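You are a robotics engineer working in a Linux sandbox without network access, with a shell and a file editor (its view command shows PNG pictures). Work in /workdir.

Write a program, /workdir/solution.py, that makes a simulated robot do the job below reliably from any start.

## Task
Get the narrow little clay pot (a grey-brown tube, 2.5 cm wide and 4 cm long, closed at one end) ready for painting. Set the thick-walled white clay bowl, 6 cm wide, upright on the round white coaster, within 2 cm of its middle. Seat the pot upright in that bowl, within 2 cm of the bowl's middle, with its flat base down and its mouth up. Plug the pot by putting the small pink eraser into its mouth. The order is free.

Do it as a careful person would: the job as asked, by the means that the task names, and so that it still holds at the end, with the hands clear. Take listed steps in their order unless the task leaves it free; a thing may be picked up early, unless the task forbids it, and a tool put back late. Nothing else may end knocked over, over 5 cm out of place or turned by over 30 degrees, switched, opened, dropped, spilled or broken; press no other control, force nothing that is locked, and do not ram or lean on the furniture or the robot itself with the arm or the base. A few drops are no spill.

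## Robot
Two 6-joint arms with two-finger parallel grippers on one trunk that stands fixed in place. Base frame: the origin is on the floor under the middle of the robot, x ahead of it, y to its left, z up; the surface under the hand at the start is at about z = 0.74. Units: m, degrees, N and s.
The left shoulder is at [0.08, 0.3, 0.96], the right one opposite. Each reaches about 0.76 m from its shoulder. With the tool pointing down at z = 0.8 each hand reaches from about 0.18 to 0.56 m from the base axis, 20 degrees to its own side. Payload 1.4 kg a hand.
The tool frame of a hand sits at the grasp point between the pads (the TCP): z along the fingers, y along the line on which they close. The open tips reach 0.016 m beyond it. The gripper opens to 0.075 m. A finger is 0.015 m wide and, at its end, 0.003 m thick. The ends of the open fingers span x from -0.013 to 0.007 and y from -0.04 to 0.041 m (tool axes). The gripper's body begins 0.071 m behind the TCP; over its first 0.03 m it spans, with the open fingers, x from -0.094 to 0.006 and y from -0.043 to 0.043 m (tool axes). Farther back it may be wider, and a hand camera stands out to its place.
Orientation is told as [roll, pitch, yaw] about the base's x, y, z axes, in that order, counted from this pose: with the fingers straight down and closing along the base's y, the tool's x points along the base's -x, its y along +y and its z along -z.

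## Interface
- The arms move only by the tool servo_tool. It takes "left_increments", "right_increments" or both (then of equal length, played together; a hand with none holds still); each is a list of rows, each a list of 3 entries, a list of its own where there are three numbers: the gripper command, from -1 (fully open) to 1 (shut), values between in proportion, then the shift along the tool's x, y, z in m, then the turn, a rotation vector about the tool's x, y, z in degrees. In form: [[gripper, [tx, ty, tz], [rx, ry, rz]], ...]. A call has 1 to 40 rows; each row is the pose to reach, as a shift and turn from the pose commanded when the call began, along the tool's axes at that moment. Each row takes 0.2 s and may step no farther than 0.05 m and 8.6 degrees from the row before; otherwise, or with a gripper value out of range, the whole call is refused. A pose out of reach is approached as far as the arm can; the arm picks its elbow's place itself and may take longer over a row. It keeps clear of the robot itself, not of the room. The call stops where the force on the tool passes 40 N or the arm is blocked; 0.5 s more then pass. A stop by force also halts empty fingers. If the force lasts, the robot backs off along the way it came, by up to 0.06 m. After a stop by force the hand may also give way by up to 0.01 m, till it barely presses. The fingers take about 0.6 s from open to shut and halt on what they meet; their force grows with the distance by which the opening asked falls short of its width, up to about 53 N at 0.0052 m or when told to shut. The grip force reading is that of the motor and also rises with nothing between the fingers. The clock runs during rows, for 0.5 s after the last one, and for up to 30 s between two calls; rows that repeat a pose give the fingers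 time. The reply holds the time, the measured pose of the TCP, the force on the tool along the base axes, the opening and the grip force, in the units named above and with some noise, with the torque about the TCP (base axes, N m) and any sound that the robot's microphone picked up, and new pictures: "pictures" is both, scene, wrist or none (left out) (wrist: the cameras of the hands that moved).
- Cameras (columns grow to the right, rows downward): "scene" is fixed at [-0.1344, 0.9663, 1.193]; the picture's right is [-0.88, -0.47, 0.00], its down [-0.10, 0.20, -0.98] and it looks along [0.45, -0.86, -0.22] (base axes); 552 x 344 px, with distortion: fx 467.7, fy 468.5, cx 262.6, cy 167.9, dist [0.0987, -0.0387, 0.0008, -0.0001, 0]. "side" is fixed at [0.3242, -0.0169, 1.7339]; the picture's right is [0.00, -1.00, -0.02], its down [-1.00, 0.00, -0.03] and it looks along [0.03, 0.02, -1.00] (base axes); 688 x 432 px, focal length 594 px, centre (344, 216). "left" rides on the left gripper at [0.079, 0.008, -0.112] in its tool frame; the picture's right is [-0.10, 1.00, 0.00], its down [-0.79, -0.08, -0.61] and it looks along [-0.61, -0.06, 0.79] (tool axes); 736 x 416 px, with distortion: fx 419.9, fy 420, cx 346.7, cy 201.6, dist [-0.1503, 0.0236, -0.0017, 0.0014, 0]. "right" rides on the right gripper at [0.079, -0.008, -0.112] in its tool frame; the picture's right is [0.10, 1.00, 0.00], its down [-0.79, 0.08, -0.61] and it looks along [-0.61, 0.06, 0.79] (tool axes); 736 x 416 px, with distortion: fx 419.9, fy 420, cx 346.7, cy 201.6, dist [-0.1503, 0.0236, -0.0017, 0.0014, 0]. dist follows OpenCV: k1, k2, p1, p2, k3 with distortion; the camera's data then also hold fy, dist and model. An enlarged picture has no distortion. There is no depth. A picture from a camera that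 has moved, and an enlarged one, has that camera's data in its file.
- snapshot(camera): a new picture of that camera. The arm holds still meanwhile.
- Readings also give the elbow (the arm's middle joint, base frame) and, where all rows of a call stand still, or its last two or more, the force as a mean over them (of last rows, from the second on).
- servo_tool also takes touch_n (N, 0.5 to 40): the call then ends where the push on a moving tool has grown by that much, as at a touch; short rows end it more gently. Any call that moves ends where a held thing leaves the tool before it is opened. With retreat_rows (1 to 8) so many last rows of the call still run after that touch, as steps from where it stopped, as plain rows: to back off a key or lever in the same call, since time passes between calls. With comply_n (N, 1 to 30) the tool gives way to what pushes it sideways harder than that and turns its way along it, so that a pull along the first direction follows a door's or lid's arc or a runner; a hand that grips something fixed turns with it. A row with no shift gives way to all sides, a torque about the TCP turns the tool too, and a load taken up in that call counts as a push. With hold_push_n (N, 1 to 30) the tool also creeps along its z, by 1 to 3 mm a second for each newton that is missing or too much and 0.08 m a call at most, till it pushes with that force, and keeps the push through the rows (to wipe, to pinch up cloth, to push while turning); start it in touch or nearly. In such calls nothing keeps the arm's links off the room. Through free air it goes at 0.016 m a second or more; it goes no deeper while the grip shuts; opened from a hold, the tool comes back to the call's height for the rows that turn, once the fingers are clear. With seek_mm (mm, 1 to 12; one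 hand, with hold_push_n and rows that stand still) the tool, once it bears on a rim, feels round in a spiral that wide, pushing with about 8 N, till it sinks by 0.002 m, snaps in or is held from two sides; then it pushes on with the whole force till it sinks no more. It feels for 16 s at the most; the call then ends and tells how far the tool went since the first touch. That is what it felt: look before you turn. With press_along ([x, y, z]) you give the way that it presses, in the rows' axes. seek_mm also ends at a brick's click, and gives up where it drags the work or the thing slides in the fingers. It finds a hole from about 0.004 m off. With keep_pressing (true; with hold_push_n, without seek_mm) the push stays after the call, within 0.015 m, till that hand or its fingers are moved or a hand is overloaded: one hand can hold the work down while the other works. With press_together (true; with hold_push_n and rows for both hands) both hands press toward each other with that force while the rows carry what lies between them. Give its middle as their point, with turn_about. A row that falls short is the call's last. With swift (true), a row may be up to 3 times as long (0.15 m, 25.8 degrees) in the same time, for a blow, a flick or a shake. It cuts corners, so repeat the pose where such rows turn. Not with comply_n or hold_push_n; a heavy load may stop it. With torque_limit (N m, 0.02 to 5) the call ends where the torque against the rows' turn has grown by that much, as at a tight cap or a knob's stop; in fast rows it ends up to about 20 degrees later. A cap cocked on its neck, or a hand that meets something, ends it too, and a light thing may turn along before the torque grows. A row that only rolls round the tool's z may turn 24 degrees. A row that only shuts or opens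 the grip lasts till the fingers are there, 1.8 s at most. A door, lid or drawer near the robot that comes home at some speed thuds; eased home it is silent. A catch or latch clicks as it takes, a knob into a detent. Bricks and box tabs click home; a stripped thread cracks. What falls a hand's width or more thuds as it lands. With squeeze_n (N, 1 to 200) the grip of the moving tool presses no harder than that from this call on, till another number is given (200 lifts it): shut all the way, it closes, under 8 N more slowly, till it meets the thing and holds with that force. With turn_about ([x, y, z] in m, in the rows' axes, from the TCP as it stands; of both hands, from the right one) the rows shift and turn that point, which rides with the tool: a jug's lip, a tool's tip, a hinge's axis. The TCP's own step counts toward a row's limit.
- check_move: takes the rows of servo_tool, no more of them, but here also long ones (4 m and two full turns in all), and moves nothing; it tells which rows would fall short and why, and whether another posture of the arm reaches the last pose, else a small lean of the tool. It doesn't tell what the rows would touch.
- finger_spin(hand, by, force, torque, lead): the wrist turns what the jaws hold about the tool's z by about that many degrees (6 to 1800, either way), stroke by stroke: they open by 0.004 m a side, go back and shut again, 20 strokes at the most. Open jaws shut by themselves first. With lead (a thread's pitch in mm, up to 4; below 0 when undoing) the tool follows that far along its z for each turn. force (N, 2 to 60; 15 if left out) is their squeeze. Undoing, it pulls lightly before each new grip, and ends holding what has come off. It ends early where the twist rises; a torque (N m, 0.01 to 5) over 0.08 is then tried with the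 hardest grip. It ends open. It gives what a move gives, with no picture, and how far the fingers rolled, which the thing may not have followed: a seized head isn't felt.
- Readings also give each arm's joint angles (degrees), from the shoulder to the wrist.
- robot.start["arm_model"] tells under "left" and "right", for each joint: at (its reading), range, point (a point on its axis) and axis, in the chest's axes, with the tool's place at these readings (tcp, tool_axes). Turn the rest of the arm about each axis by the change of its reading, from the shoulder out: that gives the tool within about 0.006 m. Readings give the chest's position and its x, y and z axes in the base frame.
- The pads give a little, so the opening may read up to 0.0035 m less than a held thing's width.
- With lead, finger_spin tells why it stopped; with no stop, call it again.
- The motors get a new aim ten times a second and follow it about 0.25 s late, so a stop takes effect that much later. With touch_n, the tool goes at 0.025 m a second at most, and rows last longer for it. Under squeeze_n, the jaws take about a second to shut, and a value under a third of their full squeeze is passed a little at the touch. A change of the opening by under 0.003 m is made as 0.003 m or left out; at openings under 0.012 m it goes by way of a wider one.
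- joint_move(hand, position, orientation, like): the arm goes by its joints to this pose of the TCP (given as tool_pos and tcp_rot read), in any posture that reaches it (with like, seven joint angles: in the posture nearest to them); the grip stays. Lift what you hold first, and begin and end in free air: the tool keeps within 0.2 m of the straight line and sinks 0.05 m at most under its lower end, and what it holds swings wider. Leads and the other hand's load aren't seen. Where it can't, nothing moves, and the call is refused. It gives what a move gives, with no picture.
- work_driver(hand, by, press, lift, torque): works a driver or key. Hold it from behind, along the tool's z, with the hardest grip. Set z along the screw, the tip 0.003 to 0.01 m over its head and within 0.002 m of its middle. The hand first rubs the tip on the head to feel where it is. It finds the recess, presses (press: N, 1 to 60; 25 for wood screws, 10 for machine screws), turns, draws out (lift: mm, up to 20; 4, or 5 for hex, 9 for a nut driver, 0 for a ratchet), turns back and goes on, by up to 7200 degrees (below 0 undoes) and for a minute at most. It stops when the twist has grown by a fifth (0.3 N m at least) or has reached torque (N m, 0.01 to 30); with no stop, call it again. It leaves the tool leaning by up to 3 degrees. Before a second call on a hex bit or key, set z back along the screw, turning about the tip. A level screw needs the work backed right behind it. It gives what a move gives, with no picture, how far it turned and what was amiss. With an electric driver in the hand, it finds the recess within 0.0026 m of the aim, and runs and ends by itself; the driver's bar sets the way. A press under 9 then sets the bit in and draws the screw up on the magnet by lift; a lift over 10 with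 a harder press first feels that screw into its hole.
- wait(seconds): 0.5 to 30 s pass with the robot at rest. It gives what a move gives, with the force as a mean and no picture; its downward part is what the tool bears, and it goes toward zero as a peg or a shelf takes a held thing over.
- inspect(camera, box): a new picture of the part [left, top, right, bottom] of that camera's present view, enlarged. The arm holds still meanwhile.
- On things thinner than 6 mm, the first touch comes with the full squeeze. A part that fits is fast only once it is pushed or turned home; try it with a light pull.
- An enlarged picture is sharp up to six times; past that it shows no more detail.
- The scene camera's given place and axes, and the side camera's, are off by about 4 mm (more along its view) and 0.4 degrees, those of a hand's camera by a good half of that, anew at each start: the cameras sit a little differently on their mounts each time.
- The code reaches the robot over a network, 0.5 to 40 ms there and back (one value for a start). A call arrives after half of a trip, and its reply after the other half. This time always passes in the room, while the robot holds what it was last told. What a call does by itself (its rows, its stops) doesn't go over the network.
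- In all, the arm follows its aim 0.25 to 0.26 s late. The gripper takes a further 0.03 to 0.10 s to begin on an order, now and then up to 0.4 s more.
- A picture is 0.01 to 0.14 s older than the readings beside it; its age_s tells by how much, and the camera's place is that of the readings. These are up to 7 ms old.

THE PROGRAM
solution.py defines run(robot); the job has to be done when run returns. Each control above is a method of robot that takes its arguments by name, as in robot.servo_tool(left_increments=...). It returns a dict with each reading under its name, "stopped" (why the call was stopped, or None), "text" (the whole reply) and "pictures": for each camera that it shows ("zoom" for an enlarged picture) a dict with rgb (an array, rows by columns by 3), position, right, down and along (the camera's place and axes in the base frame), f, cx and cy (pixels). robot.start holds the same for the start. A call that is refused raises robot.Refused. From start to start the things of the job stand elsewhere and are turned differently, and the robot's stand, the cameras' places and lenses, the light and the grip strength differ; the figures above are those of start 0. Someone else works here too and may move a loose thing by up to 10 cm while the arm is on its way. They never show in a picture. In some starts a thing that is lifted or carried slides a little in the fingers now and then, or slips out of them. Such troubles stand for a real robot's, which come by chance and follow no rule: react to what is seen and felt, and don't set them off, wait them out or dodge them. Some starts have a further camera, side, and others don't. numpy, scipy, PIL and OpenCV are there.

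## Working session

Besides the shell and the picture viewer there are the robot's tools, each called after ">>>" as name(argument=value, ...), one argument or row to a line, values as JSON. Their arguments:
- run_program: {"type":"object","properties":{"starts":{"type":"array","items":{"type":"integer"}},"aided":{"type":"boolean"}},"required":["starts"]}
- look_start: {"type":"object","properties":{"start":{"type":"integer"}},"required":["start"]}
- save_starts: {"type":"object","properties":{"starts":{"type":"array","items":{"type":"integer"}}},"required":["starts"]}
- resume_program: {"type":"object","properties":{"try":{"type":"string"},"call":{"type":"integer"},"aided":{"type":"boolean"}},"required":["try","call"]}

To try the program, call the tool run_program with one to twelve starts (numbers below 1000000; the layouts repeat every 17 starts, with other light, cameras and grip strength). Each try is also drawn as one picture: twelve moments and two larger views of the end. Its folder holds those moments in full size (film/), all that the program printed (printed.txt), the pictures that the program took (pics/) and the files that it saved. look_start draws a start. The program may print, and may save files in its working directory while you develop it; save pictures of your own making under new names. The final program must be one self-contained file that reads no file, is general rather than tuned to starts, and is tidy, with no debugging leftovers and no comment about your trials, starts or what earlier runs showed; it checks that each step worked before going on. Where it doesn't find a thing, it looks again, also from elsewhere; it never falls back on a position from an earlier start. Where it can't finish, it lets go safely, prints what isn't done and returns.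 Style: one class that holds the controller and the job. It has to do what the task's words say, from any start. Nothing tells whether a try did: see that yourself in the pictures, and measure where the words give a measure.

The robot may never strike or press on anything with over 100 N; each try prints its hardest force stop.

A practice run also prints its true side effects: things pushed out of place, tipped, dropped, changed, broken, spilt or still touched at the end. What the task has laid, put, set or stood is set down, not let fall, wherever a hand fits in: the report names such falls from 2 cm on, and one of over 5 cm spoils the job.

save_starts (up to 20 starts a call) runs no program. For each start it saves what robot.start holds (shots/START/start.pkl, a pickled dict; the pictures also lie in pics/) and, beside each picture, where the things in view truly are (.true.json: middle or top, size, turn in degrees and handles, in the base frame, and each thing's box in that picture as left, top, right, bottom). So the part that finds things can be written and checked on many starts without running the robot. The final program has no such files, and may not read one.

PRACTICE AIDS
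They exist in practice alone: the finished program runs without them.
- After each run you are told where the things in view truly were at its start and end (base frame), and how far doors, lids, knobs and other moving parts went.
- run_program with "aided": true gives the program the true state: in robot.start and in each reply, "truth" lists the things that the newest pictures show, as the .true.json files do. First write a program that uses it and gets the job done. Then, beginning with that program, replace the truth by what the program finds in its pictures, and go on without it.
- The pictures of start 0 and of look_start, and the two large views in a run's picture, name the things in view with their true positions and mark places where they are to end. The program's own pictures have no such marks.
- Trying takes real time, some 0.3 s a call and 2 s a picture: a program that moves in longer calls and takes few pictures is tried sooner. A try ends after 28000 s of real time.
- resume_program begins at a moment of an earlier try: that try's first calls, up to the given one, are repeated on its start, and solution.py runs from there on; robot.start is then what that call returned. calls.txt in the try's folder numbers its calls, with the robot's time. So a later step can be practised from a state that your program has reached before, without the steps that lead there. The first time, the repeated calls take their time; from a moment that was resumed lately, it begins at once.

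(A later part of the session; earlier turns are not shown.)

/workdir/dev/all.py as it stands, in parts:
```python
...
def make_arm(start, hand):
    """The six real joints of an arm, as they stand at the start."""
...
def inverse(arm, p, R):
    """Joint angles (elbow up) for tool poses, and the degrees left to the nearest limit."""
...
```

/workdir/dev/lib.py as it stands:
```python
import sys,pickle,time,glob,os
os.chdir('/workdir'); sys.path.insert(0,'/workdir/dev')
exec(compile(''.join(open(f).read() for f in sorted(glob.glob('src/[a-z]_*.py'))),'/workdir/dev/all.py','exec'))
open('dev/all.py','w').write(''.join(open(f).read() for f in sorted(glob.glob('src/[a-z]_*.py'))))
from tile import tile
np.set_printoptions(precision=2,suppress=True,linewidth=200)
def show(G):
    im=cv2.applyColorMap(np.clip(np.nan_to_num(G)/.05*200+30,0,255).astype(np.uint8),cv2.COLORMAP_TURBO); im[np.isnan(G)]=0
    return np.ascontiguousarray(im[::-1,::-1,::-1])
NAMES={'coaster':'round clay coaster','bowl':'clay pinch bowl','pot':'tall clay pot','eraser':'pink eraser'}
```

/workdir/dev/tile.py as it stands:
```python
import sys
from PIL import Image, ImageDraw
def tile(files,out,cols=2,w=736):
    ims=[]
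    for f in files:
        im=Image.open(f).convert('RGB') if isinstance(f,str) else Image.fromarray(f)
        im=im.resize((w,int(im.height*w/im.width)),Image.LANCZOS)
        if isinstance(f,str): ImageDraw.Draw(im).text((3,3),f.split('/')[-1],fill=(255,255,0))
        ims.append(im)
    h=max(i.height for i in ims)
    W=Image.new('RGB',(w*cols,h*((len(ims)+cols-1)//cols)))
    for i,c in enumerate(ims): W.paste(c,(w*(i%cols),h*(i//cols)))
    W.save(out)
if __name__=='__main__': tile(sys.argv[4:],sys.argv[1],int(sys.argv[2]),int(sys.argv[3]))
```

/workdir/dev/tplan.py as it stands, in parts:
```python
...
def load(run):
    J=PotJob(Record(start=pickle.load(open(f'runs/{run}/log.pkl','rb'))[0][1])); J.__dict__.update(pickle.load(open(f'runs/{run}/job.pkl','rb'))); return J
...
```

```bash
cd /workdir && cat > dev/t.py <<'E'
from lib import *
L=pickle.load(open('runs/007_start14/log.pkl','rb')); arm=make_arm(pickle.load(open('shots/14/start.pkl','rb')),'left')
p0=L[0][4][0]
for tag,t,qr,q,(p,R),cmd in L:
    qc=inverse(arm,*cmd)[0]
    print('%6s %5.1f'%(tag,t),'cmd',*['%5.1f'%x for x in (cmd[0]-p0)*1e3],'|',*['%5.1f'%x for x in (p-p0)*1e3],'| lag',*['%5.2f'%x for x in np.degrees(q-qc)[:5]])
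E
python dev/t.py
```

```text
     0   4.8 cmd   0.0   0.0   0.0 |   0.0   0.0   0.0 | lag  0.00  0.00  0.00  0.00  0.00
     w   5.8 cmd   0.0   0.0   0.0 |   0.0   0.0   0.0 | lag  0.00  0.00  0.00  0.00  0.00
     w   6.8 cmd   0.0   0.0   0.0 |   0.1  -0.1   0.1 | lag  0.01  0.02 -0.06  0.04  0.00
     w   7.8 cmd   0.0   0.0   0.0 |   0.1  -0.1   0.1 | lag  0.01  0.02 -0.06  0.04  0.00
     w   8.8 cmd   0.0   0.0   0.0 |   0.1  -0.2   0.1 | lag  0.02  0.03 -0.07  0.04  0.01
     w   9.9 cmd   0.0   0.0   0.0 |   0.2  -0.3   0.1 | lag  0.03  0.06 -0.11  0.06  0.02
     w  10.9 cmd   0.0   0.0   0.0 |   0.2  -0.3   0.2 | lag  0.03  0.05 -0.13  0.08  0.02
   big  12.2 cmd   0.0   0.0 -30.0 |   3.5  -3.3 -24.9 | lag  0.24  0.27 -1.50  0.83  0.05
     w  13.2 cmd   0.0   0.0 -30.0 |   3.5  -3.3 -25.0 | lag  0.24  0.28 -1.49  0.81  0.05
     w  14.3 cmd   0.0   0.0 -30.0 |   3.4  -3.3 -25.0 | lag  0.24  0.26 -1.45  0.80  0.05
     w  15.3 cmd   0.0   0.0 -30.0 |   3.4  -3.3 -25.1 | lag  0.24  0.34 -1.60  0.96  0.05
     w  16.3 cmd   0.0   0.0 -30.0 |   3.3  -3.3 -25.2 | lag  0.24  0.32 -1.55  0.93  0.05
     w  17.3 cmd   0.0   0.0 -30.0 |   3.3  -3.4 -25.3 | lag  0.26  0.34 -1.55  0.92  0.06
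     w  18.3 cmd   0.0   0.0 -30.0 |   3.2  -3.4 -25.4 | lag  0.26  0.32 -1.50  0.88  0.06
     w  21.8 cmd   0.0   0.0 -30.0 |   3.0  -3.3 -25.9 | lag  0.25  0.31 -1.36  0.76  0.05
     w  25.4 cmd   0.0   0.0 -30.0 |   2.9  -3.4 -26.2 | lag  0.27  0.39 -1.46  0.88  0.06
     s  26.1 cmd   0.0   0.0 -30.0 |   2.9  -3.4 -26.2 | lag  0.27  0.39 -1.46  0.88  0.06
     s  26.8 cmd   0.0   0.0 -30.0 |   2.8  -3.4 -26.3 | lag  0.27  0.38 -1.42  0.84  0.06
     s  27.5 cmd   0.0   0.0 -30.0 |   2.8  -3.4 -26.3 | lag  0.27  0.38 -1.42  0.84  0.06
   big  28.9 cmd   0.0   0.0   0.0 |  -0.5  -2.2 -13.5 | lag  0.25  1.65  0.08 -0.62  0.07
     w  29.9 cmd   0.0   0.0   0.0 |  -0.4  -2.1 -13.4 | lag  0.20  1.65  0.05 -0.60 -0.06
     w  30.9 cmd   0.0   0.0   0.0 |  -0.3  -2.1 -13.3 | lag  0.19  1.67  0.01 -0.57 -0.07
     w  31.9 cmd   0.0   0.0   0.0 |  -0.3  -2.1 -13.1 | lag  0.19  1.65 -0.02 -0.53 -0.07
     w  32.9 cmd   0.0   0.0   0.0 |  -0.2  -2.2 -13.0 | lag  0.20  1.68 -0.08 -0.49 -0.06
     w  34.0 cmd   0.0   0.0   0.0 |   0.0  -2.2 -12.6 | lag  0.19  1.70 -0.21 -0.39 -0.07
     w  35.0 cmd   0.0   0.0   0.0 |   0.0  -2.2 -12.5 | lag  0.19  1.61 -0.06 -0.56 -0.06
     w  38.5 cmd   0.0   0.0   0.0 |   0.2  -2.4 -12.1 | lag  0.21  1.64 -0.20 -0.44 -0.05
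     w  42.0 cmd   0.0   0.0   0.0 |   0.3  -2.6 -11.7 | lag  0.23  1.58 -0.15 -0.53 -0.04
     s  42.7 cmd   0.0   0.0   0.0 |   0.3  -2.6 -11.6 | lag  0.23  1.57 -0.16 -0.51 -0.04
     s  43.5 cmd   0.0   0.0   0.0 |   0.3  -2.6 -11.6 | lag  0.23  1.57 -0.16 -0.51 -0.04
     s  44.2 cmd   0.0   0.0   0.0 |   0.4  -2.6 -11.5 | lag  0.23  1.59 -0.21 -0.47 -0.04
     z  44.9 cmd   0.0   0.0  -2.0 |   0.4  -2.7 -11.6 | lag  0.24  1.49 -0.51 -0.09 -0.03
     z  45.6 cmd   0.0   0.0  -4.0 |   0.4  -2.9 -11.6 | lag  0.26  1.40 -0.82  0.33 -0.02
     z  46.4 cmd   0.0   0.0  -6.0 |   0.6  -2.9 -11.6 | lag  0.26  1.25 -1.01  0.57 -0.02
     z  47.1 cmd   0.0   0.0  -8.0 |   1.7  -3.3 -11.5 | lag  0.27  1.16 -1.24  0.59 -0.00
     z  47.8 cmd   0.0   0.0 -10.0 |   1.5  -3.2 -12.9 | lag  0.27  1.00 -1.08  0.49 -0.00
     z  48.6 cmd   0.0   0.0 -12.0 |   1.9  -3.4 -13.4 | lag  0.28  0.93 -1.28  0.66  0.01
     z  49.3 cmd   0.0   0.0 -14.0 |   2.6  -3.0 -14.6 | lag  0.20  0.85 -1.26  0.52 -0.03
     z  50.0 cmd   0.0   0.0 -16.0 |   3.0  -3.8 -14.8 | lag  0.29  0.72 -1.40  0.59  0.03
     z  50.7 cmd   0.0   0.0 -18.0 |   1.9  -2.5 -18.1 | lag  0.16  0.63 -1.04  0.51 -0.04
     z  51.5 cmd   0.0   0.0 -20.0 |   2.6  -3.4 -18.1 | lag  0.23  0.55 -1.31  0.65 -0.05
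     z  52.2 cmd   0.0   0.0 -22.0 |   2.1  -3.1 -19.6 | lag  0.22  0.32 -1.01  0.49 -0.06
     z  52.9 cmd   0.0   0.0 -24.0 |   2.1  -3.2 -20.7 | lag  0.23  0.26 -1.13  0.67 -0.05
     w  53.9 cmd   0.0   0.0 -24.0 |   2.1  -3.2 -20.8 | lag  0.23  0.27 -1.11  0.65 -0.05
     w  55.0 cmd   0.0   0.0 -24.0 |   2.0  -3.2 -20.9 | lag  0.23  0.25 -1.07  0.62 -0.05
     w  56.0 cmd   0.0   0.0 -24.0 |   2.0  -3.2 -20.9 | lag  0.23  0.25 -1.07  0.62 -0.05
     z  56.7 cmd   0.0   0.0 -22.0 |   2.0  -3.2 -20.8 | lag  0.23  0.39 -0.83  0.24 -0.05
     z  57.4 cmd   0.0   0.0 -20.0 |   1.9  -3.3 -20.7 | lag  0.25  0.50 -0.56 -0.14 -0.04
     z  58.1 cmd   0.0   0.0 -18.0 |   0.9  -2.7 -20.9 | lag  0.21  0.62 -0.35 -0.16 -0.07
     z  58.9 cmd   0.0   0.0 -16.0 |   0.5  -3.1 -20.0 | lag  0.27  0.71 -0.27 -0.23 -0.04
     z  59.6 cmd   0.0   0.0 -14.0 |   0.4  -3.2 -19.4 | lag  0.27  0.85 -0.22 -0.33 -0.10
     z  60.3 cmd   0.0   0.0 -12.0 |   0.1  -2.9 -19.0 | lag  0.26  0.94 -0.03 -0.51 -0.05
     z  61.1 cmd   0.0   0.0 -10.0 |   0.6  -2.2 -16.5 | lag  0.17  0.96 -0.18 -0.38 -0.04
     z  61.8 cmd   0.0   0.0  -8.0 |   0.1  -2.1 -16.8 | lag  0.17  1.14 -0.00 -0.53 -0.05
     z  62.5 cmd   0.0   0.0  -6.0 |   0.6  -2.6 -14.8 | lag  0.20  1.27 -0.21 -0.46 -0.09
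     z  63.2 cmd   0.0   0.0  -4.0 |   0.7  -2.8 -13.2 | lag  0.22  1.32 -0.20 -0.52 -0.08
     z  64.0 cmd   0.0   0.0  -2.0 |   0.0  -2.8 -12.8 | lag  0.24  1.41 -0.05 -0.56 -0.07
     z  64.7 cmd   0.0   0.0   0.0 |   0.3  -3.2 -11.0 | lag  0.27  1.50 -0.14 -0.55 -0.11
     w  65.7 cmd   0.0   0.0   0.0 |   0.3  -3.2 -10.9 | lag  0.27  1.49 -0.16 -0.53 -0.11
     w  66.7 cmd   0.0   0.0   0.0 |   0.4  -3.2 -10.8 | lag  0.27  1.51 -0.21 -0.50 -0.12
     w  67.7 cmd   0.0   0.0   0.0 |   0.4  -3.3 -10.7 | lag  0.28  1.51 -0.23 -0.48 -0.11
     z  68.5 cmd   0.0   0.0  -2.0 |   0.5  -3.4 -10.7 | lag  0.29  1.35 -0.41 -0.24 -0.10
     z  69.2 cmd   0.0   0.0  -4.0 |   0.6  -3.3 -10.7 | lag  0.28  1.26 -0.73  0.17 -0.05
     z  69.9 cmd   0.0   0.0  -6.0 |   1.1  -3.6 -10.8 | lag  0.29  1.20 -1.04  0.44 -0.10
     z  70.7 cmd   0.0   0.0  -8.0 |   1.7  -3.4 -11.8 | lag  0.26  1.10 -1.04  0.34 -0.05
     z  71.4 cmd   0.0   0.0 -10.0 |   2.1  -3.6 -12.2 | lag  0.27  1.03 -1.26  0.53 -0.04
     z  72.1 cmd   0.0   0.0 -12.0 |   1.9  -3.5 -13.4 | lag  0.26  0.93 -1.29  0.66 -0.04
     z  72.8 cmd   0.0   0.0 -14.0 |   2.2  -3.4 -14.4 | lag  0.24  0.85 -1.36  0.71 -0.05
     z  73.6 cmd   0.0   0.0 -16.0 |   0.9  -3.3 -17.8 | lag  0.28  0.73 -0.88  0.45 -0.04
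     z  74.3 cmd   0.0   0.0 -18.0 |   1.3  -2.9 -18.8 | lag  0.22  0.58 -0.78  0.31 -0.06
     z  75.0 cmd   0.0   0.0 -20.0 |   1.9  -3.8 -18.5 | lag  0.31  0.46 -1.06  0.50 -0.01
     z  75.7 cmd   0.0   0.0 -22.0 |   2.5  -4.1 -18.4 | lag  0.32  0.32 -1.24  0.63  0.01
     z  76.5 cmd   0.0   0.0 -24.0 |   2.9  -3.8 -19.4 | lag  0.27  0.16 -1.15  0.49 -0.01
     w  77.5 cmd   0.0   0.0 -24.0 |   2.9  -3.8 -19.4 | lag  0.27  0.16 -1.15  0.49 -0.01
     w  78.5 cmd   0.0   0.0 -24.0 |   2.9  -3.8 -19.5 | lag  0.27  0.24 -1.30  0.66 -0.02
     w  79.5 cmd   0.0   0.0 -24.0 |   2.8  -3.8 -19.6 | lag  0.28  0.23 -1.25  0.62 -0.01
     x  80.2 cmd  -1.5   0.0 -24.0 |   1.8  -4.2 -21.0 | lag  0.31  0.52 -1.43  0.62 -0.00
     x  81.0 cmd  -3.0   0.0 -24.0 |  -0.4  -3.5 -24.6 | lag  0.24  0.86 -1.29  0.53 -0.05
     x  81.7 cmd  -4.5   0.0 -24.0 |  -2.3  -2.9 -27.3 | lag  0.18  1.14 -1.23  0.48 -0.10
     x  82.4 cmd  -6.0   0.0 -24.0 |  -3.3  -3.0 -28.6 | lag  0.16  1.41 -1.39  0.47 -0.17
     x  83.2 cmd  -7.5   0.0 -24.0 |  -5.0  -2.6 -31.2 | lag  0.11  1.75 -1.42  0.47 -0.20
     x  83.9 cmd  -9.0   0.0 -24.0 |  -7.3  -1.9 -32.8 | lag  0.06  1.80 -1.20  0.39 -0.24
     x  84.6 cmd -10.5   0.0 -24.0 |  -8.4  -2.5 -32.5 | lag  0.13  1.83 -1.26  0.33 -0.14
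     x  85.3 cmd -12.0   0.0 -24.0 | -10.4  -1.9 -31.3 | lag  0.03  1.59 -1.17  0.46 -0.30
     x  86.1 cmd -10.5   0.0 -24.0 | -10.5  -2.2 -31.5 | lag  0.13  1.31 -0.66  0.25 -0.24
     x  86.8 cmd  -9.0   0.0 -24.0 |  -9.2  -2.3 -30.4 | lag  0.16  1.05 -0.44  0.09 -0.22
     x  87.5 cmd  -7.5   0.0 -24.0 |  -7.8  -2.5 -29.2 | lag  0.19  0.82 -0.27 -0.05 -0.19
     x  88.2 cmd  -6.0   0.0 -24.0 |  -5.2  -3.3 -25.7 | lag  0.25  0.48 -0.37 -0.11 -0.14
     x  89.0 cmd  -4.5   0.0 -24.0 |  -4.4  -3.6 -24.8 | lag  0.32  0.16  0.02 -0.38 -0.10
     x  89.7 cmd  -3.0   0.0 -24.0 |  -2.0  -3.6 -22.1 | lag  0.26 -0.06 -0.14 -0.30 -0.16
     x  90.4 cmd  -1.5   0.0 -24.0 |  -0.1  -4.0 -21.4 | lag  0.30 -0.07 -0.25 -0.28 -0.14
     x  91.2 cmd   0.0   0.0 -24.0 |   1.3  -3.7 -21.3 | lag  0.28 -0.12 -0.20 -0.28 -0.09
     y  91.9 cmd   0.0  -1.5 -24.0 |   2.0  -4.9 -22.3 | lag  0.20  0.08 -0.27 -0.41 -0.19
     y  92.6 cmd   0.0  -3.0 -24.0 |   2.0  -5.7 -22.0 | lag  0.10  0.01 -0.23 -0.38 -0.31
     y  93.3 cmd   0.0  -4.5 -24.0 |   2.0  -6.5 -21.4 | lag  0.02 -0.08 -0.24 -0.30 -0.35
     y  94.1 cmd   0.0  -6.0 -24.0 |   1.8  -9.4 -22.4 | lag  0.16  0.04 -0.19 -0.46 -0.37
     y  94.8 cmd   0.0  -7.5 -24.0 |   1.9 -11.0 -21.6 | lag  0.13  0.01 -0.33 -0.30 -0.49
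     y  95.5 cmd   0.0  -9.0 -24.0 |   1.8 -12.9 -21.1 | lag  0.14 -0.02 -0.39 -0.21 -0.58
     y  96.2 cmd   0.0 -10.5 -24.0 |   1.9 -14.3 -21.8 | lag  0.09  0.03 -0.32 -0.35 -0.70
     y  97.0 cmd   0.0 -12.0 -24.0 |   1.7 -16.2 -21.0 | lag  0.14 -0.03 -0.40 -0.20 -0.67
     y  97.8 cmd   0.0 -10.5 -24.0 |   1.9 -15.9 -20.8 | lag  0.28  0.01 -0.47 -0.26 -0.59
     y  98.5 cmd   0.0  -9.0 -24.0 |   2.0 -15.0 -20.5 | lag  0.36  0.05 -0.61 -0.16 -0.48
     y  99.2 cmd   0.0  -7.5 -24.0 |   2.3 -14.1 -20.3 | lag  0.44  0.14 -0.80 -0.05 -0.38
     y 100.0 cmd   0.0  -6.0 -24.0 |   2.6 -13.0 -20.5 | lag  0.47  0.31 -1.08  0.16 -0.37
     y 100.7 cmd   0.0  -4.5 -24.0 |   2.9 -11.7 -20.7 | lag  0.52  0.40 -1.18  0.17 -0.24
     y 101.4 cmd   0.0  -3.0 -24.0 |   2.0  -9.4 -22.8 | lag  0.50  0.52 -1.00  0.18 -0.17
     y 102.2 cmd   0.0  -1.5 -24.0 |   2.6  -7.0 -22.8 | lag  0.40  0.58 -1.11  0.22 -0.13
     y 102.9 cmd   0.0   0.0 -24.0 |   1.7  -6.2 -24.0 | lag  0.52  0.66 -1.04  0.28 -0.07
    up 104.0 cmd   0.0   0.0   1.0 |  -0.9  -4.4 -10.6 | lag  0.46  1.51 -0.10 -0.40  0.05
     w 105.0 cmd   0.0   0.0   1.0 |  -0.8  -4.4 -10.5 | lag  0.45  1.52 -0.15 -0.37  0.05
     w 106.0 cmd   0.0   0.0   1.0 |  -0.8  -4.4 -10.4 | lag  0.45  1.52 -0.16 -0.35  0.05
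slow30 112.6 cmd   0.0   0.0 -24.0 |   2.6  -5.2 -19.1 | lag  0.41  0.17 -1.23  0.57 -0.02
     w 113.6 cmd   0.0   0.0 -24.0 |   2.5  -5.2 -19.2 | lag  0.41  0.16 -1.18  0.53 -0.02
     w 114.6 cmd   0.0   0.0 -24.0 |   2.5  -5.1 -19.3 | lag  0.40  0.16 -1.16  0.51 -0.02
     w 115.6 cmd   0.0   0.0 -24.0 |   2.4  -5.1 -19.4 | lag  0.40  0.21 -1.27  0.66 -0.03
     w 116.6 cmd   0.0   0.0 -24.0 |   2.4  -5.1 -19.4 | lag  0.40  0.21 -1.27  0.66 -0.03
    up 117.8 cmd   0.0   0.0   1.0 |  -1.2  -3.9 -10.3 | lag  0.41  1.47 -0.15 -0.21  0.02
     w 118.8 cmd   0.0   0.0   1.0 |  -1.1  -4.0 -10.0 | lag  0.41  1.48 -0.24 -0.14  0.03
     w 119.8 cmd   0.0   0.0   1.0 |  -1.0  -4.0  -9.9 | lag  0.41  1.50 -0.29 -0.10  0.02
slow10 122.3 cmd   0.0   0.0 -24.0 |   3.3  -5.6 -17.8 | lag  0.43  0.11 -1.36  0.55  0.00
     w 123.3 cmd   0.0   0.0 -24.0 |   3.3  -5.6 -17.8 | lag  0.43  0.18 -1.52  0.74 -0.00
     w 124.4 cmd   0.0   0.0 -24.0 |   3.3  -5.5 -17.9 | lag  0.42  0.18 -1.49  0.72 -0.01
     w 125.4 cmd   0.0   0.0 -24.0 |   3.2  -5.5 -18.0 | lag  0.42  0.17 -1.45  0.68 -0.01
     w 126.4 cmd   0.0   0.0 -24.0 |   3.2  -5.5 -18.1 | lag  0.42  0.18 -1.43  0.66 -0.01
    up 127.5 cmd   0.0   0.0   1.0 |   0.1  -4.4  -9.7 | lag  0.42  1.51 -0.24 -0.46  0.04
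     w 128.5 cmd   0.0   0.0   1.0 |   0.1  -4.2  -9.7 | lag  0.40  1.50 -0.22 -0.47  0.03
     w 129.6 cmd   0.0   0.0   1.0 |   0.1  -4.2  -9.5 | lag  0.40  1.49 -0.25 -0.43  0.03
 slow3 130.7 cmd   0.0   0.0 -24.0 |   3.7  -5.7 -17.7 | lag  0.43  0.19 -1.52  0.63  0.00
     w 131.7 cmd   0.0   0.0 -24.0 |   3.6  -5.6 -17.7 | lag  0.42  0.17 -1.47  0.61 -0.00
     w 132.7 cmd   0.0   0.0 -24.0 |   3.6  -5.6 -17.8 | lag  0.42  0.17 -1.46  0.59 -0.00
     w 133.7 cmd   0.0   0.0 -24.0 |   3.5  -5.6 -17.9 | lag  0.43  0.16 -1.41  0.56 -0.00
     w 134.8 cmd   0.0   0.0 -24.0 |   3.5  -5.6 -18.0 | lag  0.43  0.17 -1.40  0.54 -0.00
```

```bash
cd /workdir; ls; wc -l src/*; cat src/a_base.py
```

```text
__pycache__
dev
pics
runs
shots
solution.py
src
start0
view
  479 src/a_base.py
  146 src/b_relief.py
  260 src/c_things.py
   59 src/d_head.py
  191 src/e_see.py
  190 src/f_move.py
  165 src/g_job.py
 1490 total
"""Set the clay bowl on the coaster, seat the clay pot in it and plug the pot with the eraser.

The hand cameras are located against the texture of the table, which also tells how far the
arms' readings are off. Stereo gives a relief of the table, and the four things, all bodies of
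revolution, are measured by fitting their outlines to the pictures. Each carry is planned for
reach and clearance, watched by both hands and checked before the next one.
"""
from types import SimpleNamespace as Record

import cv2
import numpy as np
from scipy import ndimage
from scipy.interpolate import interp1d
from scipy.linalg import block_diag
from scipy.spatial import ConvexHull
from scipy.spatial.transform import Rotation, Slerp

HANDS = ("left", "right")
TABLE = 0.74
AREA = np.array([[0.28, -0.48], [0.84, 0.52]])  # corners of the mapped part of the table
CELL = 0.002
TALL = 0.19  # the height assumed for what cannot be seen
UP = np.array([0.0, 0.0, 1.0])
DOWN = np.diag([-1.0, 1.0, -1.0])  # tool axes with the fingers straight down
FULL_OPENING = 0.075
STEP, DARK_INSIDE, DARK_LINE = range(3)  # kinds of edge
LONG = ("pot", "eraser")  # the things that can lie on their side

# Bodies of revolution, in mm as (radius, height above the base).
#   parts: convex pieces of the outside.
#   rings: further edges as (radius, height, outward normal, kind).
#   hollow: the inside, from its floor up.
#   roughness: how far the real thing departs from this.
SHAPES = {
    "coaster": Record(
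        parts=[[(37.4, 0.0), (37.8, 2.0), (38.3, 5.2), (37.4, 7.0)]],
        rings=[(34.1, 6.9, (0, 1), DARK_LINE)],
        hollow=[(33.5, 6.5)], roughness=0.4),
    "bowl": Record(
        parts=[[(23.0, 0.0), (27.3, 3.7), (29.1, 9.2), (28.5, 14.0), (25.6, 17.7), (21.7, 19.8)]],
        rings=[(18.0, 17.6, (0, 1), DARK_INSIDE)],
        hollow=[(14.0, 5.0), (17.5, 10.0), (18.0, 17.6)], roughness=1.0),
    "pot": Record(
        parts=[[(11.2, 0.0), (11.8, 0.9), (12.1, 35.0)],
               [(12.7, 35.0), (12.8, 36.5), (12.6, 38.6), (10.5, 40.0)]],
        rings=[(9.0, 39.2, (0, 1), DARK_INSIDE), (11.6, 34.4, (1, 0), DARK_LINE),
               (11.3, 0.1, (0, -1), STEP)],
        hollow=[(8.8, 4.0), (9.0, 39.2)], roughness=0.3),
    "eraser": Record(
        parts=[[(7.2, 0.0), (8.3, 2.3), (8.5, 10.1), (8.0, 17.7), (6.4, 21.9), (3.5, 24.2)]],
        rings=[], hollow=[], roughness=0.3),
}

# One finger in the tool's axes, as (x, distance outward from its gripping face, z).
FINGER_PARTS = [
    [(0.007, 0, 0.015), (0.007, 0.002, 0.014), (-0.004, 0, 0.0165), (-0.004, 0.002, 0.016),
     (-0.022, 0, -0.004), (-0.020, 0.005, -0.005), (0.007, 0, -0.018), (0.007, 0.008, -0.018)],
    [(-0.022, 0, -0.004), (-0.020, 0.005, -0.005), (0.007, 0, -0.018), (0.007, 0.008, -0.018),
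     (0.008, 0.024, -0.052), (0.008, 0.024, -0.070), (0.008, 0, -0.070), (-0.050, 0, -0.044),
     (-0.050, 0.012, -0.050)],
    [(-0.050, 0, -0.044), (-0.050, 0.012, -0.050), (-0.094, 0, -0.062), (-0.094, 0.024, -0.064),
     (-0.094, 0.024, -0.072), (0.008, 0.024, -0.070), (0.008, 0, -0.070)]]
# Edges of a finger that its own camera sees against the table, in the same terms.
FINGER_EDGES = [[(0.0070, 0.0087, -0.0180), (0.0070, 0.0030, 0.0090)],
                [(0.0050, 0.0, 0.0155), (-0.0033, 0.0, 0.0159)],
                [(-0.0076, 0.0, 0.0131), (-0.0216, 0.0, -0.0038)]]
# The rest of the hand as boxes (low corner, high corner): rail, motor with wrist, camera.
HAND_BOXES = [((-0.094, -0.045, -0.100), (0.008, 0.045, -0.064)),
              ((-0.080, -0.035, -0.200), (-0.010, 0.035, -0.100)),
              ((0.069, -0.024, -0.140), (0.103, 0.024, -0.104))]
CAMERA = np.array([0.079, 0.0, -0.112])
SIGHT = np.array([-0.44, 0.0, 0.898])  # the line of sight that passes clear of the finger tips
PAD_MIDDLE = -0.001

SUPPORTS = {"bowl": "coaster", "pot": "bowl", "eraser": "pot"}
ENTRY = {"coaster": 0.001, "bowl": 0.015, "pot": 0.009}  # how far a thing sinks into its support
AIM = {None: 0.01, "coaster": 0.003, "bowl": 0.002, "pot": 0.0008}
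FOUND = {"coaster": 0.35, "bowl": 0.35, "pot": 0.4, "eraser": 0.5}  # least share of edges seen
# Where the pads take a thing: (height on its axis, depth along the fingers). The first is for seating it.
GRASPS = {"bowl": [(0.0145, 0.009)],
          "pot": [(0.029, 0.009), (0.029, 0.013), (0.020, 0.009), (0.020, 0.013), (0.011, 0.009)],
          "eraser": [(0.018, 0.009), (0.017, 0.012), (0.011, 0.012)]}
LEANS = np.radians(np.arange(-135, 136, 5))
SPINS = np.radians(np.arange(0, 360, 10))
HOVER = 0.045
SQUEEZE = 12

# Poses of the left hand, and mirrored of the right one, for a survey: x, y, z, yaw, pitch.
TOUR = [(0.43, 0.29, 0.99, 0, 7), (0.34, 0.30, 0.98, 0, 0), (0.34, 0.225, 0.98, -8, 0),
        (0.35, 0.15, 0.98, -20, 0), (0.43, 0.14, 0.99, -20, 7), (0.43, 0.215, 0.99, -10, 7),
        (0.515, 0.135, 1.0, -15, 24), (0.52, 0.205, 1.0, -8, 21), (0.52, 0.275, 1.0, 0, 20)]
SURVEY_PASSES = [(0.002, 0.06), (0.002, 0.016), (0.001, 0.004)]
CLOSE_PASSES = [(0.002, 0.024), (0.0012, 0.008), (0.0007, 0.003)]


# ---------------------------------------------------------------- geometry

def unit(v):
    return v / np.maximum(np.linalg.norm(v, axis=-1, keepdims=True), 1e-12)


def skew(v):
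    """Matrices of the cross product with v."""
    upper = np.zeros(np.shape(v) + (3,))
    upper[..., 0, 1], upper[..., 0, 2], upper[..., 1, 2] = -v[..., 2], v[..., 1], -v[..., 0]
    return upper - np.swapaxes(upper, -1, -2)


def turn(axis, angle):
    """Rotation matrices about unit axes, in radians."""
    cross = skew(np.asarray(axis, float))
    angle = np.asarray(angle, float)[..., None, None]
    return np.eye(3) + np.sin(angle) * cross + (1 - np.cos(angle)) * (cross @ cross)


def turn_by(vector):
    return turn(unit(vector), np.linalg.norm(vector, axis=-1))


def rotation_vector(matrix):
    return Rotation.from_matrix(matrix).as_rotvec()


def apply(matrices, vectors):
    return np.einsum("...ij,...j->...i", matrices, vectors)


def angle_about(axis, start, end):
    return np.arctan2(np.cross(start, end) @ axis,
                      (start * end).sum(-1) - (start @ axis) * (end @ axis))


def frame(axis):
    """Axes whose z is the given one; for a level axis their x points up."""
    first = UP if abs(axis[2]) < 0.7 else np.array([1.0, 0.0, 0.0])
    x = unit(first - axis * (first @ axis))
    return np.array([x, np.cross(axis, x), axis]).T


def turn_onto(start, end):
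    """The least rotation that takes one direction to another."""
    return turn(unit(np.cross(start, end)), np.arccos(np.clip(start @ end, -1, 1)))


def degrees_between(a, b):
    return np.degrees(np.arccos(np.clip((a * b).sum(-1), -1, 1)))


def tool_axes(yaw, pitch):
    """Tool axes for fingers that lean forward by pitch toward the bearing yaw, in degrees."""
    return turn(UP, np.radians(yaw)) @ turn([0, 1, 0], -np.radians(pitch)) @ DOWN


def read_tool(reading, hand):
    angles = Rotation.from_euler("xyz", reading[hand + "_tcp_rot"], degrees=True)
    return np.array(reading[hand + "_tool_pos"]), angles.as_matrix() @ DOWN


def finger_points(points, side, opening):
    return (np.asarray(points) + [0, opening / 2, 0]) * [1, side, 1]


def box_corners(low, high):
    return np.array(np.meshgrid(*zip(low, high))).reshape(3, -1).T


def hand_parts(opening):
    """Convex pieces of the hand, each as its corners in the tool's axes."""
    fingers = [finger_points(part, side, opening) for side in (-1, 1) for part in FINGER_PARTS]
    return fingers + [box_corners(*box) for box in HAND_BOXES]


def hand_points(opening):
    """Points all over the hand, and how much farther than the finger tips each is to keep off."""
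    points = []
    for corners in hand_parts(opening):
        share = np.linspace(0, 1, 21)[:, None, None, None]
        lines = (share * corners[:, None] + (1 - share) * corners).reshape(-1, 3)
        spacing = 0.005 if corners[:, 2].max() > 0 else 0.018
        points += [corners, lines[np.unique(np.round(lines / spacing), axis=0, return_index=True)[1]]]
    points = np.vstack(points)
    return points, np.clip(0.08 * (np.linalg.norm(points * [1, 0, 1], axis=1) - 0.025), 0, 0.009)


def blocked(parts, eyes, points, margin):
    """Which lines from eyes to points pass within a margin of one of the convex parts."""
    hit = False
    for planes in parts:
        start = points @ planes[:, :3].T + planes[:, 3] - margin
        rate = (eyes - points) @ planes[:, :3].T
        crossing = -start / np.where(rate == 0, 1e-12, rate)
        hit = hit | (np.where(rate < 0, crossing, 0).max(-1) < np.where(rate < 0, 1, crossing).min(-1))
    return hit


def faces(corners):
    return ConvexHull(corners).equations


# ---------------------------------------------------------------- arms

def make_arm(start, hand):
    """The six real joints of an arm, as they stand at the start."""
    model = start["arm_model"][hand]
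    chest, chest_axes = np.array(start["chest position"]), np.array(start["chest axes"])
    real = np.ptp(model["range"], axis=1) > 0
    return Record(real=real, at=np.radians(model["at"])[real],
                  limits=np.radians(model["range"])[real],
                  points=np.array(model["point"])[real] @ chest_axes + chest,
                  axes=unit(np.array(model["axis"])[real] @ chest_axes),
                  p=np.array(model["tcp"]) @ chest_axes + chest,
                  R=Rotation.from_matrix((model["tool_axes"] @ chest_axes).T).as_matrix())


def forward(arm, q):
    """Tool place, tool axes, joint points and joint axes for joint angles q."""
    R, shift = np.broadcast_to(np.eye(3), q.shape[:-1] + (3, 3)), np.zeros(3)
    points, axes = [], []
    for i in range(6):
        points.append(R @ arm.points[i] + shift)
        axes.append(R @ arm.axes[i])
        R = R @ turn(arm.axes[i], q[..., i] - arm.at[i])
        shift = points[-1] - R @ arm.points[i]
    return R @ arm.p + shift, R @ arm.R, np.stack(points, -2), np.stack(axes, -2)


def inverse(arm, p, R):
    """Joint angles (elbow up) for tool poses, and the degrees left to the nearest limit."""
    base, shoulder, elbow, pitch_joint, swing_joint, roll_joint = arm.points
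    yaw_axis, pitch_axis, _, _, swing_axis, roll_axis = arm.axes
    wrist = roll_joint + roll_axis * ((swing_joint - roll_joint) @ roll_axis)
    R = R @ arm.R.T
    aim = p + R @ (wrist - arm.p) - base
    yaw = angle_about(yaw_axis, wrist - base, aim)
    R, aim = turn(yaw_axis, -yaw) @ R, apply(turn(yaw_axis, -yaw), aim) + base
    pitch = angle_about(pitch_axis, np.cross(pitch_axis, roll_axis),
                        np.cross(pitch_axis, R @ roll_axis))
    R = turn(pitch_axis, -pitch) @ R
    swing = angle_about(swing_axis, roll_axis, R @ roll_axis)
    roll = angle_about(roll_axis, swing_axis, turn(swing_axis, -swing) @ R @ swing_axis)
    span = aim + turn(pitch_axis, pitch) @ (pitch_joint - wrist) - shoulder
    upper, lower = elbow - shoulder, pitch_joint - elbow
    a, b = np.linalg.norm(upper), np.linalg.norm(lower)
    cosine = ((span * span).sum(-1) - a * a - b * b) / (2 * a * b)
    bend = np.arccos(np.clip(cosine, -1, 1))
    fold = bend - angle_about(pitch_axis, upper, lower)
    lift = angle_about(pitch_axis, upper + turn(pitch_axis, fold) @ lower, span)
    q = arm.at + np.stack([yaw, lift, fold, pitch - lift - fold, swing, roll], -1)
    q = (q + np.pi) % (2 * np.pi) - np.pi
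    room = np.minimum(q - arm.limits[:, 0], arm.limits[:, 1] - q).min(-1)
    return q, np.degrees(np.minimum(room, (bend - np.radians(18)) / 2))


def error_modes(arm, q):
    """Likely ways in which the true tool pose (shift, turn) departs from its reading at q.

    Each column is one standard deviation of a joint's offset, its sag or play under the
    hand's weight, or the seat of the tool or of the arm's base."""
    p, R, points, axes = forward(arm, q)
    joints = np.swapaxes(np.concatenate([np.cross(axes, p[..., None, :] - points), axes], -1), -1, -2)
    weight = p + R @ [-0.04, 0.0, -0.11]
    lever = np.cross(axes, weight[..., None, :] - points)[..., None, :, 2]
    tool, base = np.zeros(joints.shape), np.zeros(joints.shape) + np.eye(6)
    tool[..., :3, :3] = tool[..., 3:, 3:] = R
    base[..., :3, 3:] = -skew(p - arm.points[0])
    return np.concatenate([
        joints * np.radians([0.3, 0.4, 0.5, 2.5, 2.5, 2.5]),
        joints * lever * np.radians([0.0, 1.5, 2.0, 7.0, 7.0, 0.0]),
        joints * np.tanh(lever / 0.01) * np.radians([0.0, 0.0, 0.0, 0.3, 0.3, 0.0]),
        tool * [0.002, 0.002, 0.002, 0.006, 0.006, 0.006],
        base * [0.002, 0.002, 0.003, 0.002, 0.002, 0.002]], -1)


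def local_error(q, others):
    """Covariance of the part of the error that is shared by similar postures only."""
    near = np.exp(-((q[..., None, :] - others) ** 2).sum(-1) / (2 * 0.5 ** 2))
    return near[..., None] * np.repeat([0.0007, 0.004], 3) ** 2


# ---------------------------------------------------------------- pictures

def make_view(picture, opening=None):
    """A picture without distortion, as logarithms of its colours, with its camera."""
    rgb, f = picture["rgb"], picture["f"]
    centre = np.array([picture["cx"], picture["cy"]]) - 0.5
    valid = np.ones(rgb.shape[:2], np.uint8)
    if np.any(picture.get("dist", 0)):
        rim = np.array(rgb.shape[1::-1]) // 14
        old = np.array([[f, 0, centre[0]], [0, picture.get("fy", f), centre[1]], [0, 0, 1]])
        centre = centre + rim
        new = np.array([[f, 0, centre[0]], [0, f, centre[1]], [0, 0, 1]])
        maps = cv2.initUndistortRectifyMap(old, np.array(picture["dist"], float), None, new,
                                           tuple(rgb.shape[1::-1] + 2 * rim), cv2.CV_32FC1)
        rgb = cv2.remap(rgb, *maps, cv2.INTER_CUBIC, borderMode=cv2.BORDER_REPLICATE)
        valid = cv2.remap(valid, *maps, cv2.INTER_NEAREST)
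    axes = np.array([picture["right"], picture["down"], picture["along"]]).T
    return Record(rgb=rgb, valid=valid, free=valid, f=f, centre=centre, opening=opening,
                  p=np.array(picture["position"], float),
                  R=Rotation.from_matrix(axes).as_matrix())


def log_colours(rgb):
    return cv2.LUT(rgb, np.log(np.arange(256, dtype=np.float32) + 12))


def project(view, points):
    """Pixels and depths of points."""
    local = (points - view.p) @ view.R
    depth = np.maximum(local[..., 2], 1e-3)
    return view.f * local[..., :2] / depth[..., None] + view.centre, depth


def plane_to_picture(view, origin, first, second):
    """Homography from the grid origin + column * first + row * second to the picture."""
    lens = np.array([[view.f, 0, view.centre[0]], [0, view.f, view.centre[1]], [0, 0, 1]])
    return lens @ view.R.T @ np.array([first, second, origin - view.p]).T


def warp(image, homography, size, smooth=True):
    kind = cv2.INTER_LINEAR if smooth else cv2.INTER_NEAREST
    return cv2.warpPerspective(image, homography, tuple(size), flags=kind | cv2.WARP_INVERSE_MAP)


def sample(image, pixels, smooth=True):
    flat = pixels.reshape(len(pixels), -1, 2).astype(np.float32)
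    values = cv2.remap(image, flat, None, cv2.INTER_LINEAR if smooth else cv2.INTER_NEAREST)
    return values.reshape(pixels.shape[:-1] + image.shape[2:])


def mask_parts(view, parts, margin):
    """The picture's valid pixels, less those within a margin (m) of the given convex parts."""
    free = view.valid.copy()
    for corners in parts:
        pixels, depth = project(view, corners)
        if depth.min() > 0.004:
            hull = cv2.convexHull(np.int32(np.round(np.clip(pixels, -2e4, 2e4))))
            cv2.fillConvexPoly(free, hull, 0)
            cv2.polylines(free, [hull], True, 0, int(2 * margin * view.f / depth.max()) + 1)
    return free


# ---------------------------------------------------------------- locating the cameras

def table_footprint(view, x, y):
    """The length of table that one pixel covers at the places (x, y)."""
    dx, dy, dz = x - view.p[0], y - view.p[1], TABLE - view.p[2]
    depth = dx * view.R[0, 2] + dy * view.R[1, 2] + dz * view.R[2, 2]
    return np.where(depth > 0, depth * np.sqrt(dx * dx + dy * dy + dz * dz) / (-dz * view.f), 1.0)


def table_cover(view, spacing, pitch, low=AREA[0], high=AREA[1]):
    """On a grid of this spacing, where the view shows the table sharply enough for that pitch."""
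    x, y = (np.arange(a, b, spacing) for a, b in zip(low, high))
    grid = plane_to_picture(view, np.r_[low, TABLE], [0, spacing, 0], [spacing, 0, 0])
    seen = warp(view.free, grid, (len(y), len(x)), smooth=False) > 0
    return seen & (table_footprint(view, x[:, None], y) < 2.5 * pitch)


def flatten(view, pitch, low, high):
    """The fine texture of the table, as this view shows it, seen from straight above."""
    seen = table_cover(view, pitch, pitch, low, high).astype(np.float32)
    fine = plane_to_picture(view, np.r_[low - pitch / 4, TABLE], [0, pitch / 2, 0], [pitch / 2, 0, 0])
    grey = warp(log_colours(cv2.cvtColor(view.rgb, cv2.COLOR_RGB2GRAY)), fine,
                2 * np.array(seen.shape[::-1]))
    grey = cv2.resize(grey, seen.shape[::-1], interpolation=cv2.INTER_AREA)
    seen = cv2.erode(seen, np.ones((3, 3)))

    def blur(image, sigma):
        total = cv2.GaussianBlur(seen, (0, 0), sigma)
        return cv2.GaussianBlur(image * seen, (0, 0), sigma) / (total + 1e-6)

    texture = blur(grey, 0.8) - blur(grey, 3.5)
    texture *= seen / np.sqrt(blur(texture * texture, 5) + 0.008 ** 2)
    return Record(texture=texture, seen=seen, pitch=pitch, low=low, view=view)


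def peak_offset(w):
    """Where the top of a 3 x 3 window lies, between its pixels; None on a mere ridge."""
    mixed = (w[0, 0] + w[2, 2] - w[0, 2] - w[2, 0]) / 4
    down, across = w[0, 1] + w[2, 1] - 2 * w[1, 1], w[1, 0] + w[1, 2] - 2 * w[1, 1]
    if (down + across) / 2 + np.hypot((down - across) / 2, mixed) > -0.02:
        return None
    slope_down, slope_across = (w[2, 1] - w[0, 1]) / 2, (w[1, 2] - w[1, 0]) / 2
    step = [mixed * slope_across - across * slope_down, mixed * slope_down - down * slope_across]
    return np.clip(np.array(step) / (down * across - mixed * mixed), -1, 1)


def match_table(a, b, reach):
    """Rays of two flattened views that meet on the table, or None if too few do."""
    half = 12
    both = cv2.erode(a.seen * b.seen, np.ones((2 * half + 1,) * 2), borderValue=0)
    if both.sum() < 600:
        return None
    corners = cv2.cornerMinEigenVal(a.texture, 2 * half - 3) * both
    tile = max(8, int(np.sqrt(both.sum() / 200)))
    padded, pairs = np.pad(b.texture, reach), []
    for top, left in np.unique(np.argwhere(corners[::2, ::2] > 1e-3) * 2 // tile, axis=0) * tile:
        window = corners[top:top + tile, left:left + tile]
        row, col = np.add(np.unravel_index(window.argmax(), window.shape), (top, left))
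        patch = a.texture[row - half:row + half + 1, col - half:col + half + 1]
        around = padded[row - half:row + half + 1 + 2 * reach, col - half:col + half + 1 + 2 * reach]
        score = cv2.matchTemplate(around, patch, cv2.TM_CCOEFF_NORMED)
        i, j = np.unravel_index(score.argmax(), score.shape)
        if score[i, j] > 0.5 and 0 < min(i, j) and max(i, j) < 2 * reach:
            offset = peak_offset(score[i - 1:i + 2, j - 1:j + 2])
            if offset is not None:
                pairs.append([(row, col), offset + (row + i - reach, col + j - reach)])
    if len(pairs) < 12:
        return None
    pairs = np.array(pairs)
    _, agree = cv2.findHomography(pairs[:, 0], pairs[:, 1], cv2.RANSAC, 1.2)
    if agree is None or agree.sum() < 12:
        return None
    places = np.insert(a.low + a.pitch * pairs[agree[:, 0] > 0], 2, TABLE, axis=2)
    return Record(rays=[(places[:, k] - flat.view.p) @ flat.view.R for k, flat in enumerate((a, b))],
                  pitch=a.pitch)


def table_hits(view, rays):
    """Where rays meet the table, and how that changes with the camera's shift and turn."""
    rays = rays @ view.R.T
    rays = rays * (TABLE - view.p[2]) / rays[:, 2:]
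    along = np.tile(np.eye(3)[:2], (len(rays), 1, 1))
    along[:, :, 2] = -rays[:, :2] / rays[:, 2:]
    return view.p[:2] + rays[:, :2], np.concatenate([along, -along @ skew(rays)], 2)


def match_equations(a, b, match, slack):
    """Weighted linear equations in the twelve pose changes of two matched views."""
    (hits_a, change_a), (hits_b, change_b) = table_hits(a, match.rays[0]), table_hits(b, match.rays[1])
    gap, change = hits_a - hits_b, np.concatenate([change_a, -change_b], 2)
    change[:, :, [2, 8]] -= gap[:, :, None] / (a.p[2] + b.p[2] - 2 * TABLE)  # no gain by shrinking
    misfit = np.linalg.norm(gap, axis=1) / (0.5 * match.pitch * slack)
    weight = 1 / (1.5 * match.pitch * np.sqrt(1 + misfit ** 2))
    return (change * weight[:, None, None]).reshape(-1, 12), (gap * weight[:, None]).ravel()


def match_misfit(a, b, match):
    gap = table_hits(a, match.rays[0])[0] - table_hits(b, match.rays[1])[0]
    return np.median(np.linalg.norm(gap, axis=1))


def reading_error(view):
    """Shift and turn of the tool from its reading, and how the camera's pose changes them."""
    rotation = view.R @ view.read_R.T
    lever = rotation @ (view.tool[0] - view.read_p)
    change = np.eye(6)
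    change[:3, 3:] = -skew(lever)
    return np.r_[view.p + lever - view.tool[0], rotation_vector(rotation)], change


def error_covariance(views):
    """Joint covariance of the reading errors at the views of one arm."""
    modes, q = np.concatenate([v.modes for v in views]), np.array([v.q for v in views])
    local = np.einsum("ijk,kl->ikjl", local_error(q, q), np.eye(6)).reshape(len(modes), -1)
    noise = np.tile(np.repeat([0.0003, 0.0015], 3), len(views))
    return modes @ modes.T + local + np.diag(noise ** 2)


def adjust_views(views, first, matches, slacks):
    """Move the cameras from the first on, so that rays meet and the arms' errors stay plausible."""
    slots = np.arange(6 * len(views)).reshape(-1, 6)
    groups = [[i for i, v in enumerate(views) if v.hand == hand] for hand in HANDS]
    priors = [np.linalg.inv(error_covariance([views[i] for i in group])) for group in groups]
    for slack in slacks:
        normal, slope = np.zeros((slots.size, slots.size)), np.zeros(slots.size)
        for pair, match in matches.items():
            change, gap = match_equations(views[pair[0]], views[pair[1]], match, slack)
            k = slots[list(pair)].ravel()
            normal[np.ix_(k, k)] += change.T @ change
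            slope[k] += change.T @ gap
        for group, prior in zip(groups, priors):
            errors, changes = zip(*(reading_error(views[i]) for i in group))
            change, k = block_diag(*changes), slots[group].ravel()
            normal[np.ix_(k, k)] += change.T @ prior @ change
            slope[k] += change.T @ prior @ np.concatenate(errors)
        steps = -np.linalg.solve(normal[6 * first:, 6 * first:], slope[6 * first:])
        for view, step in zip(views[first:], steps.reshape(-1, 6)):
            view.p, view.R = view.p + step[:3], turn_by(step[3:]) @ view.R
```

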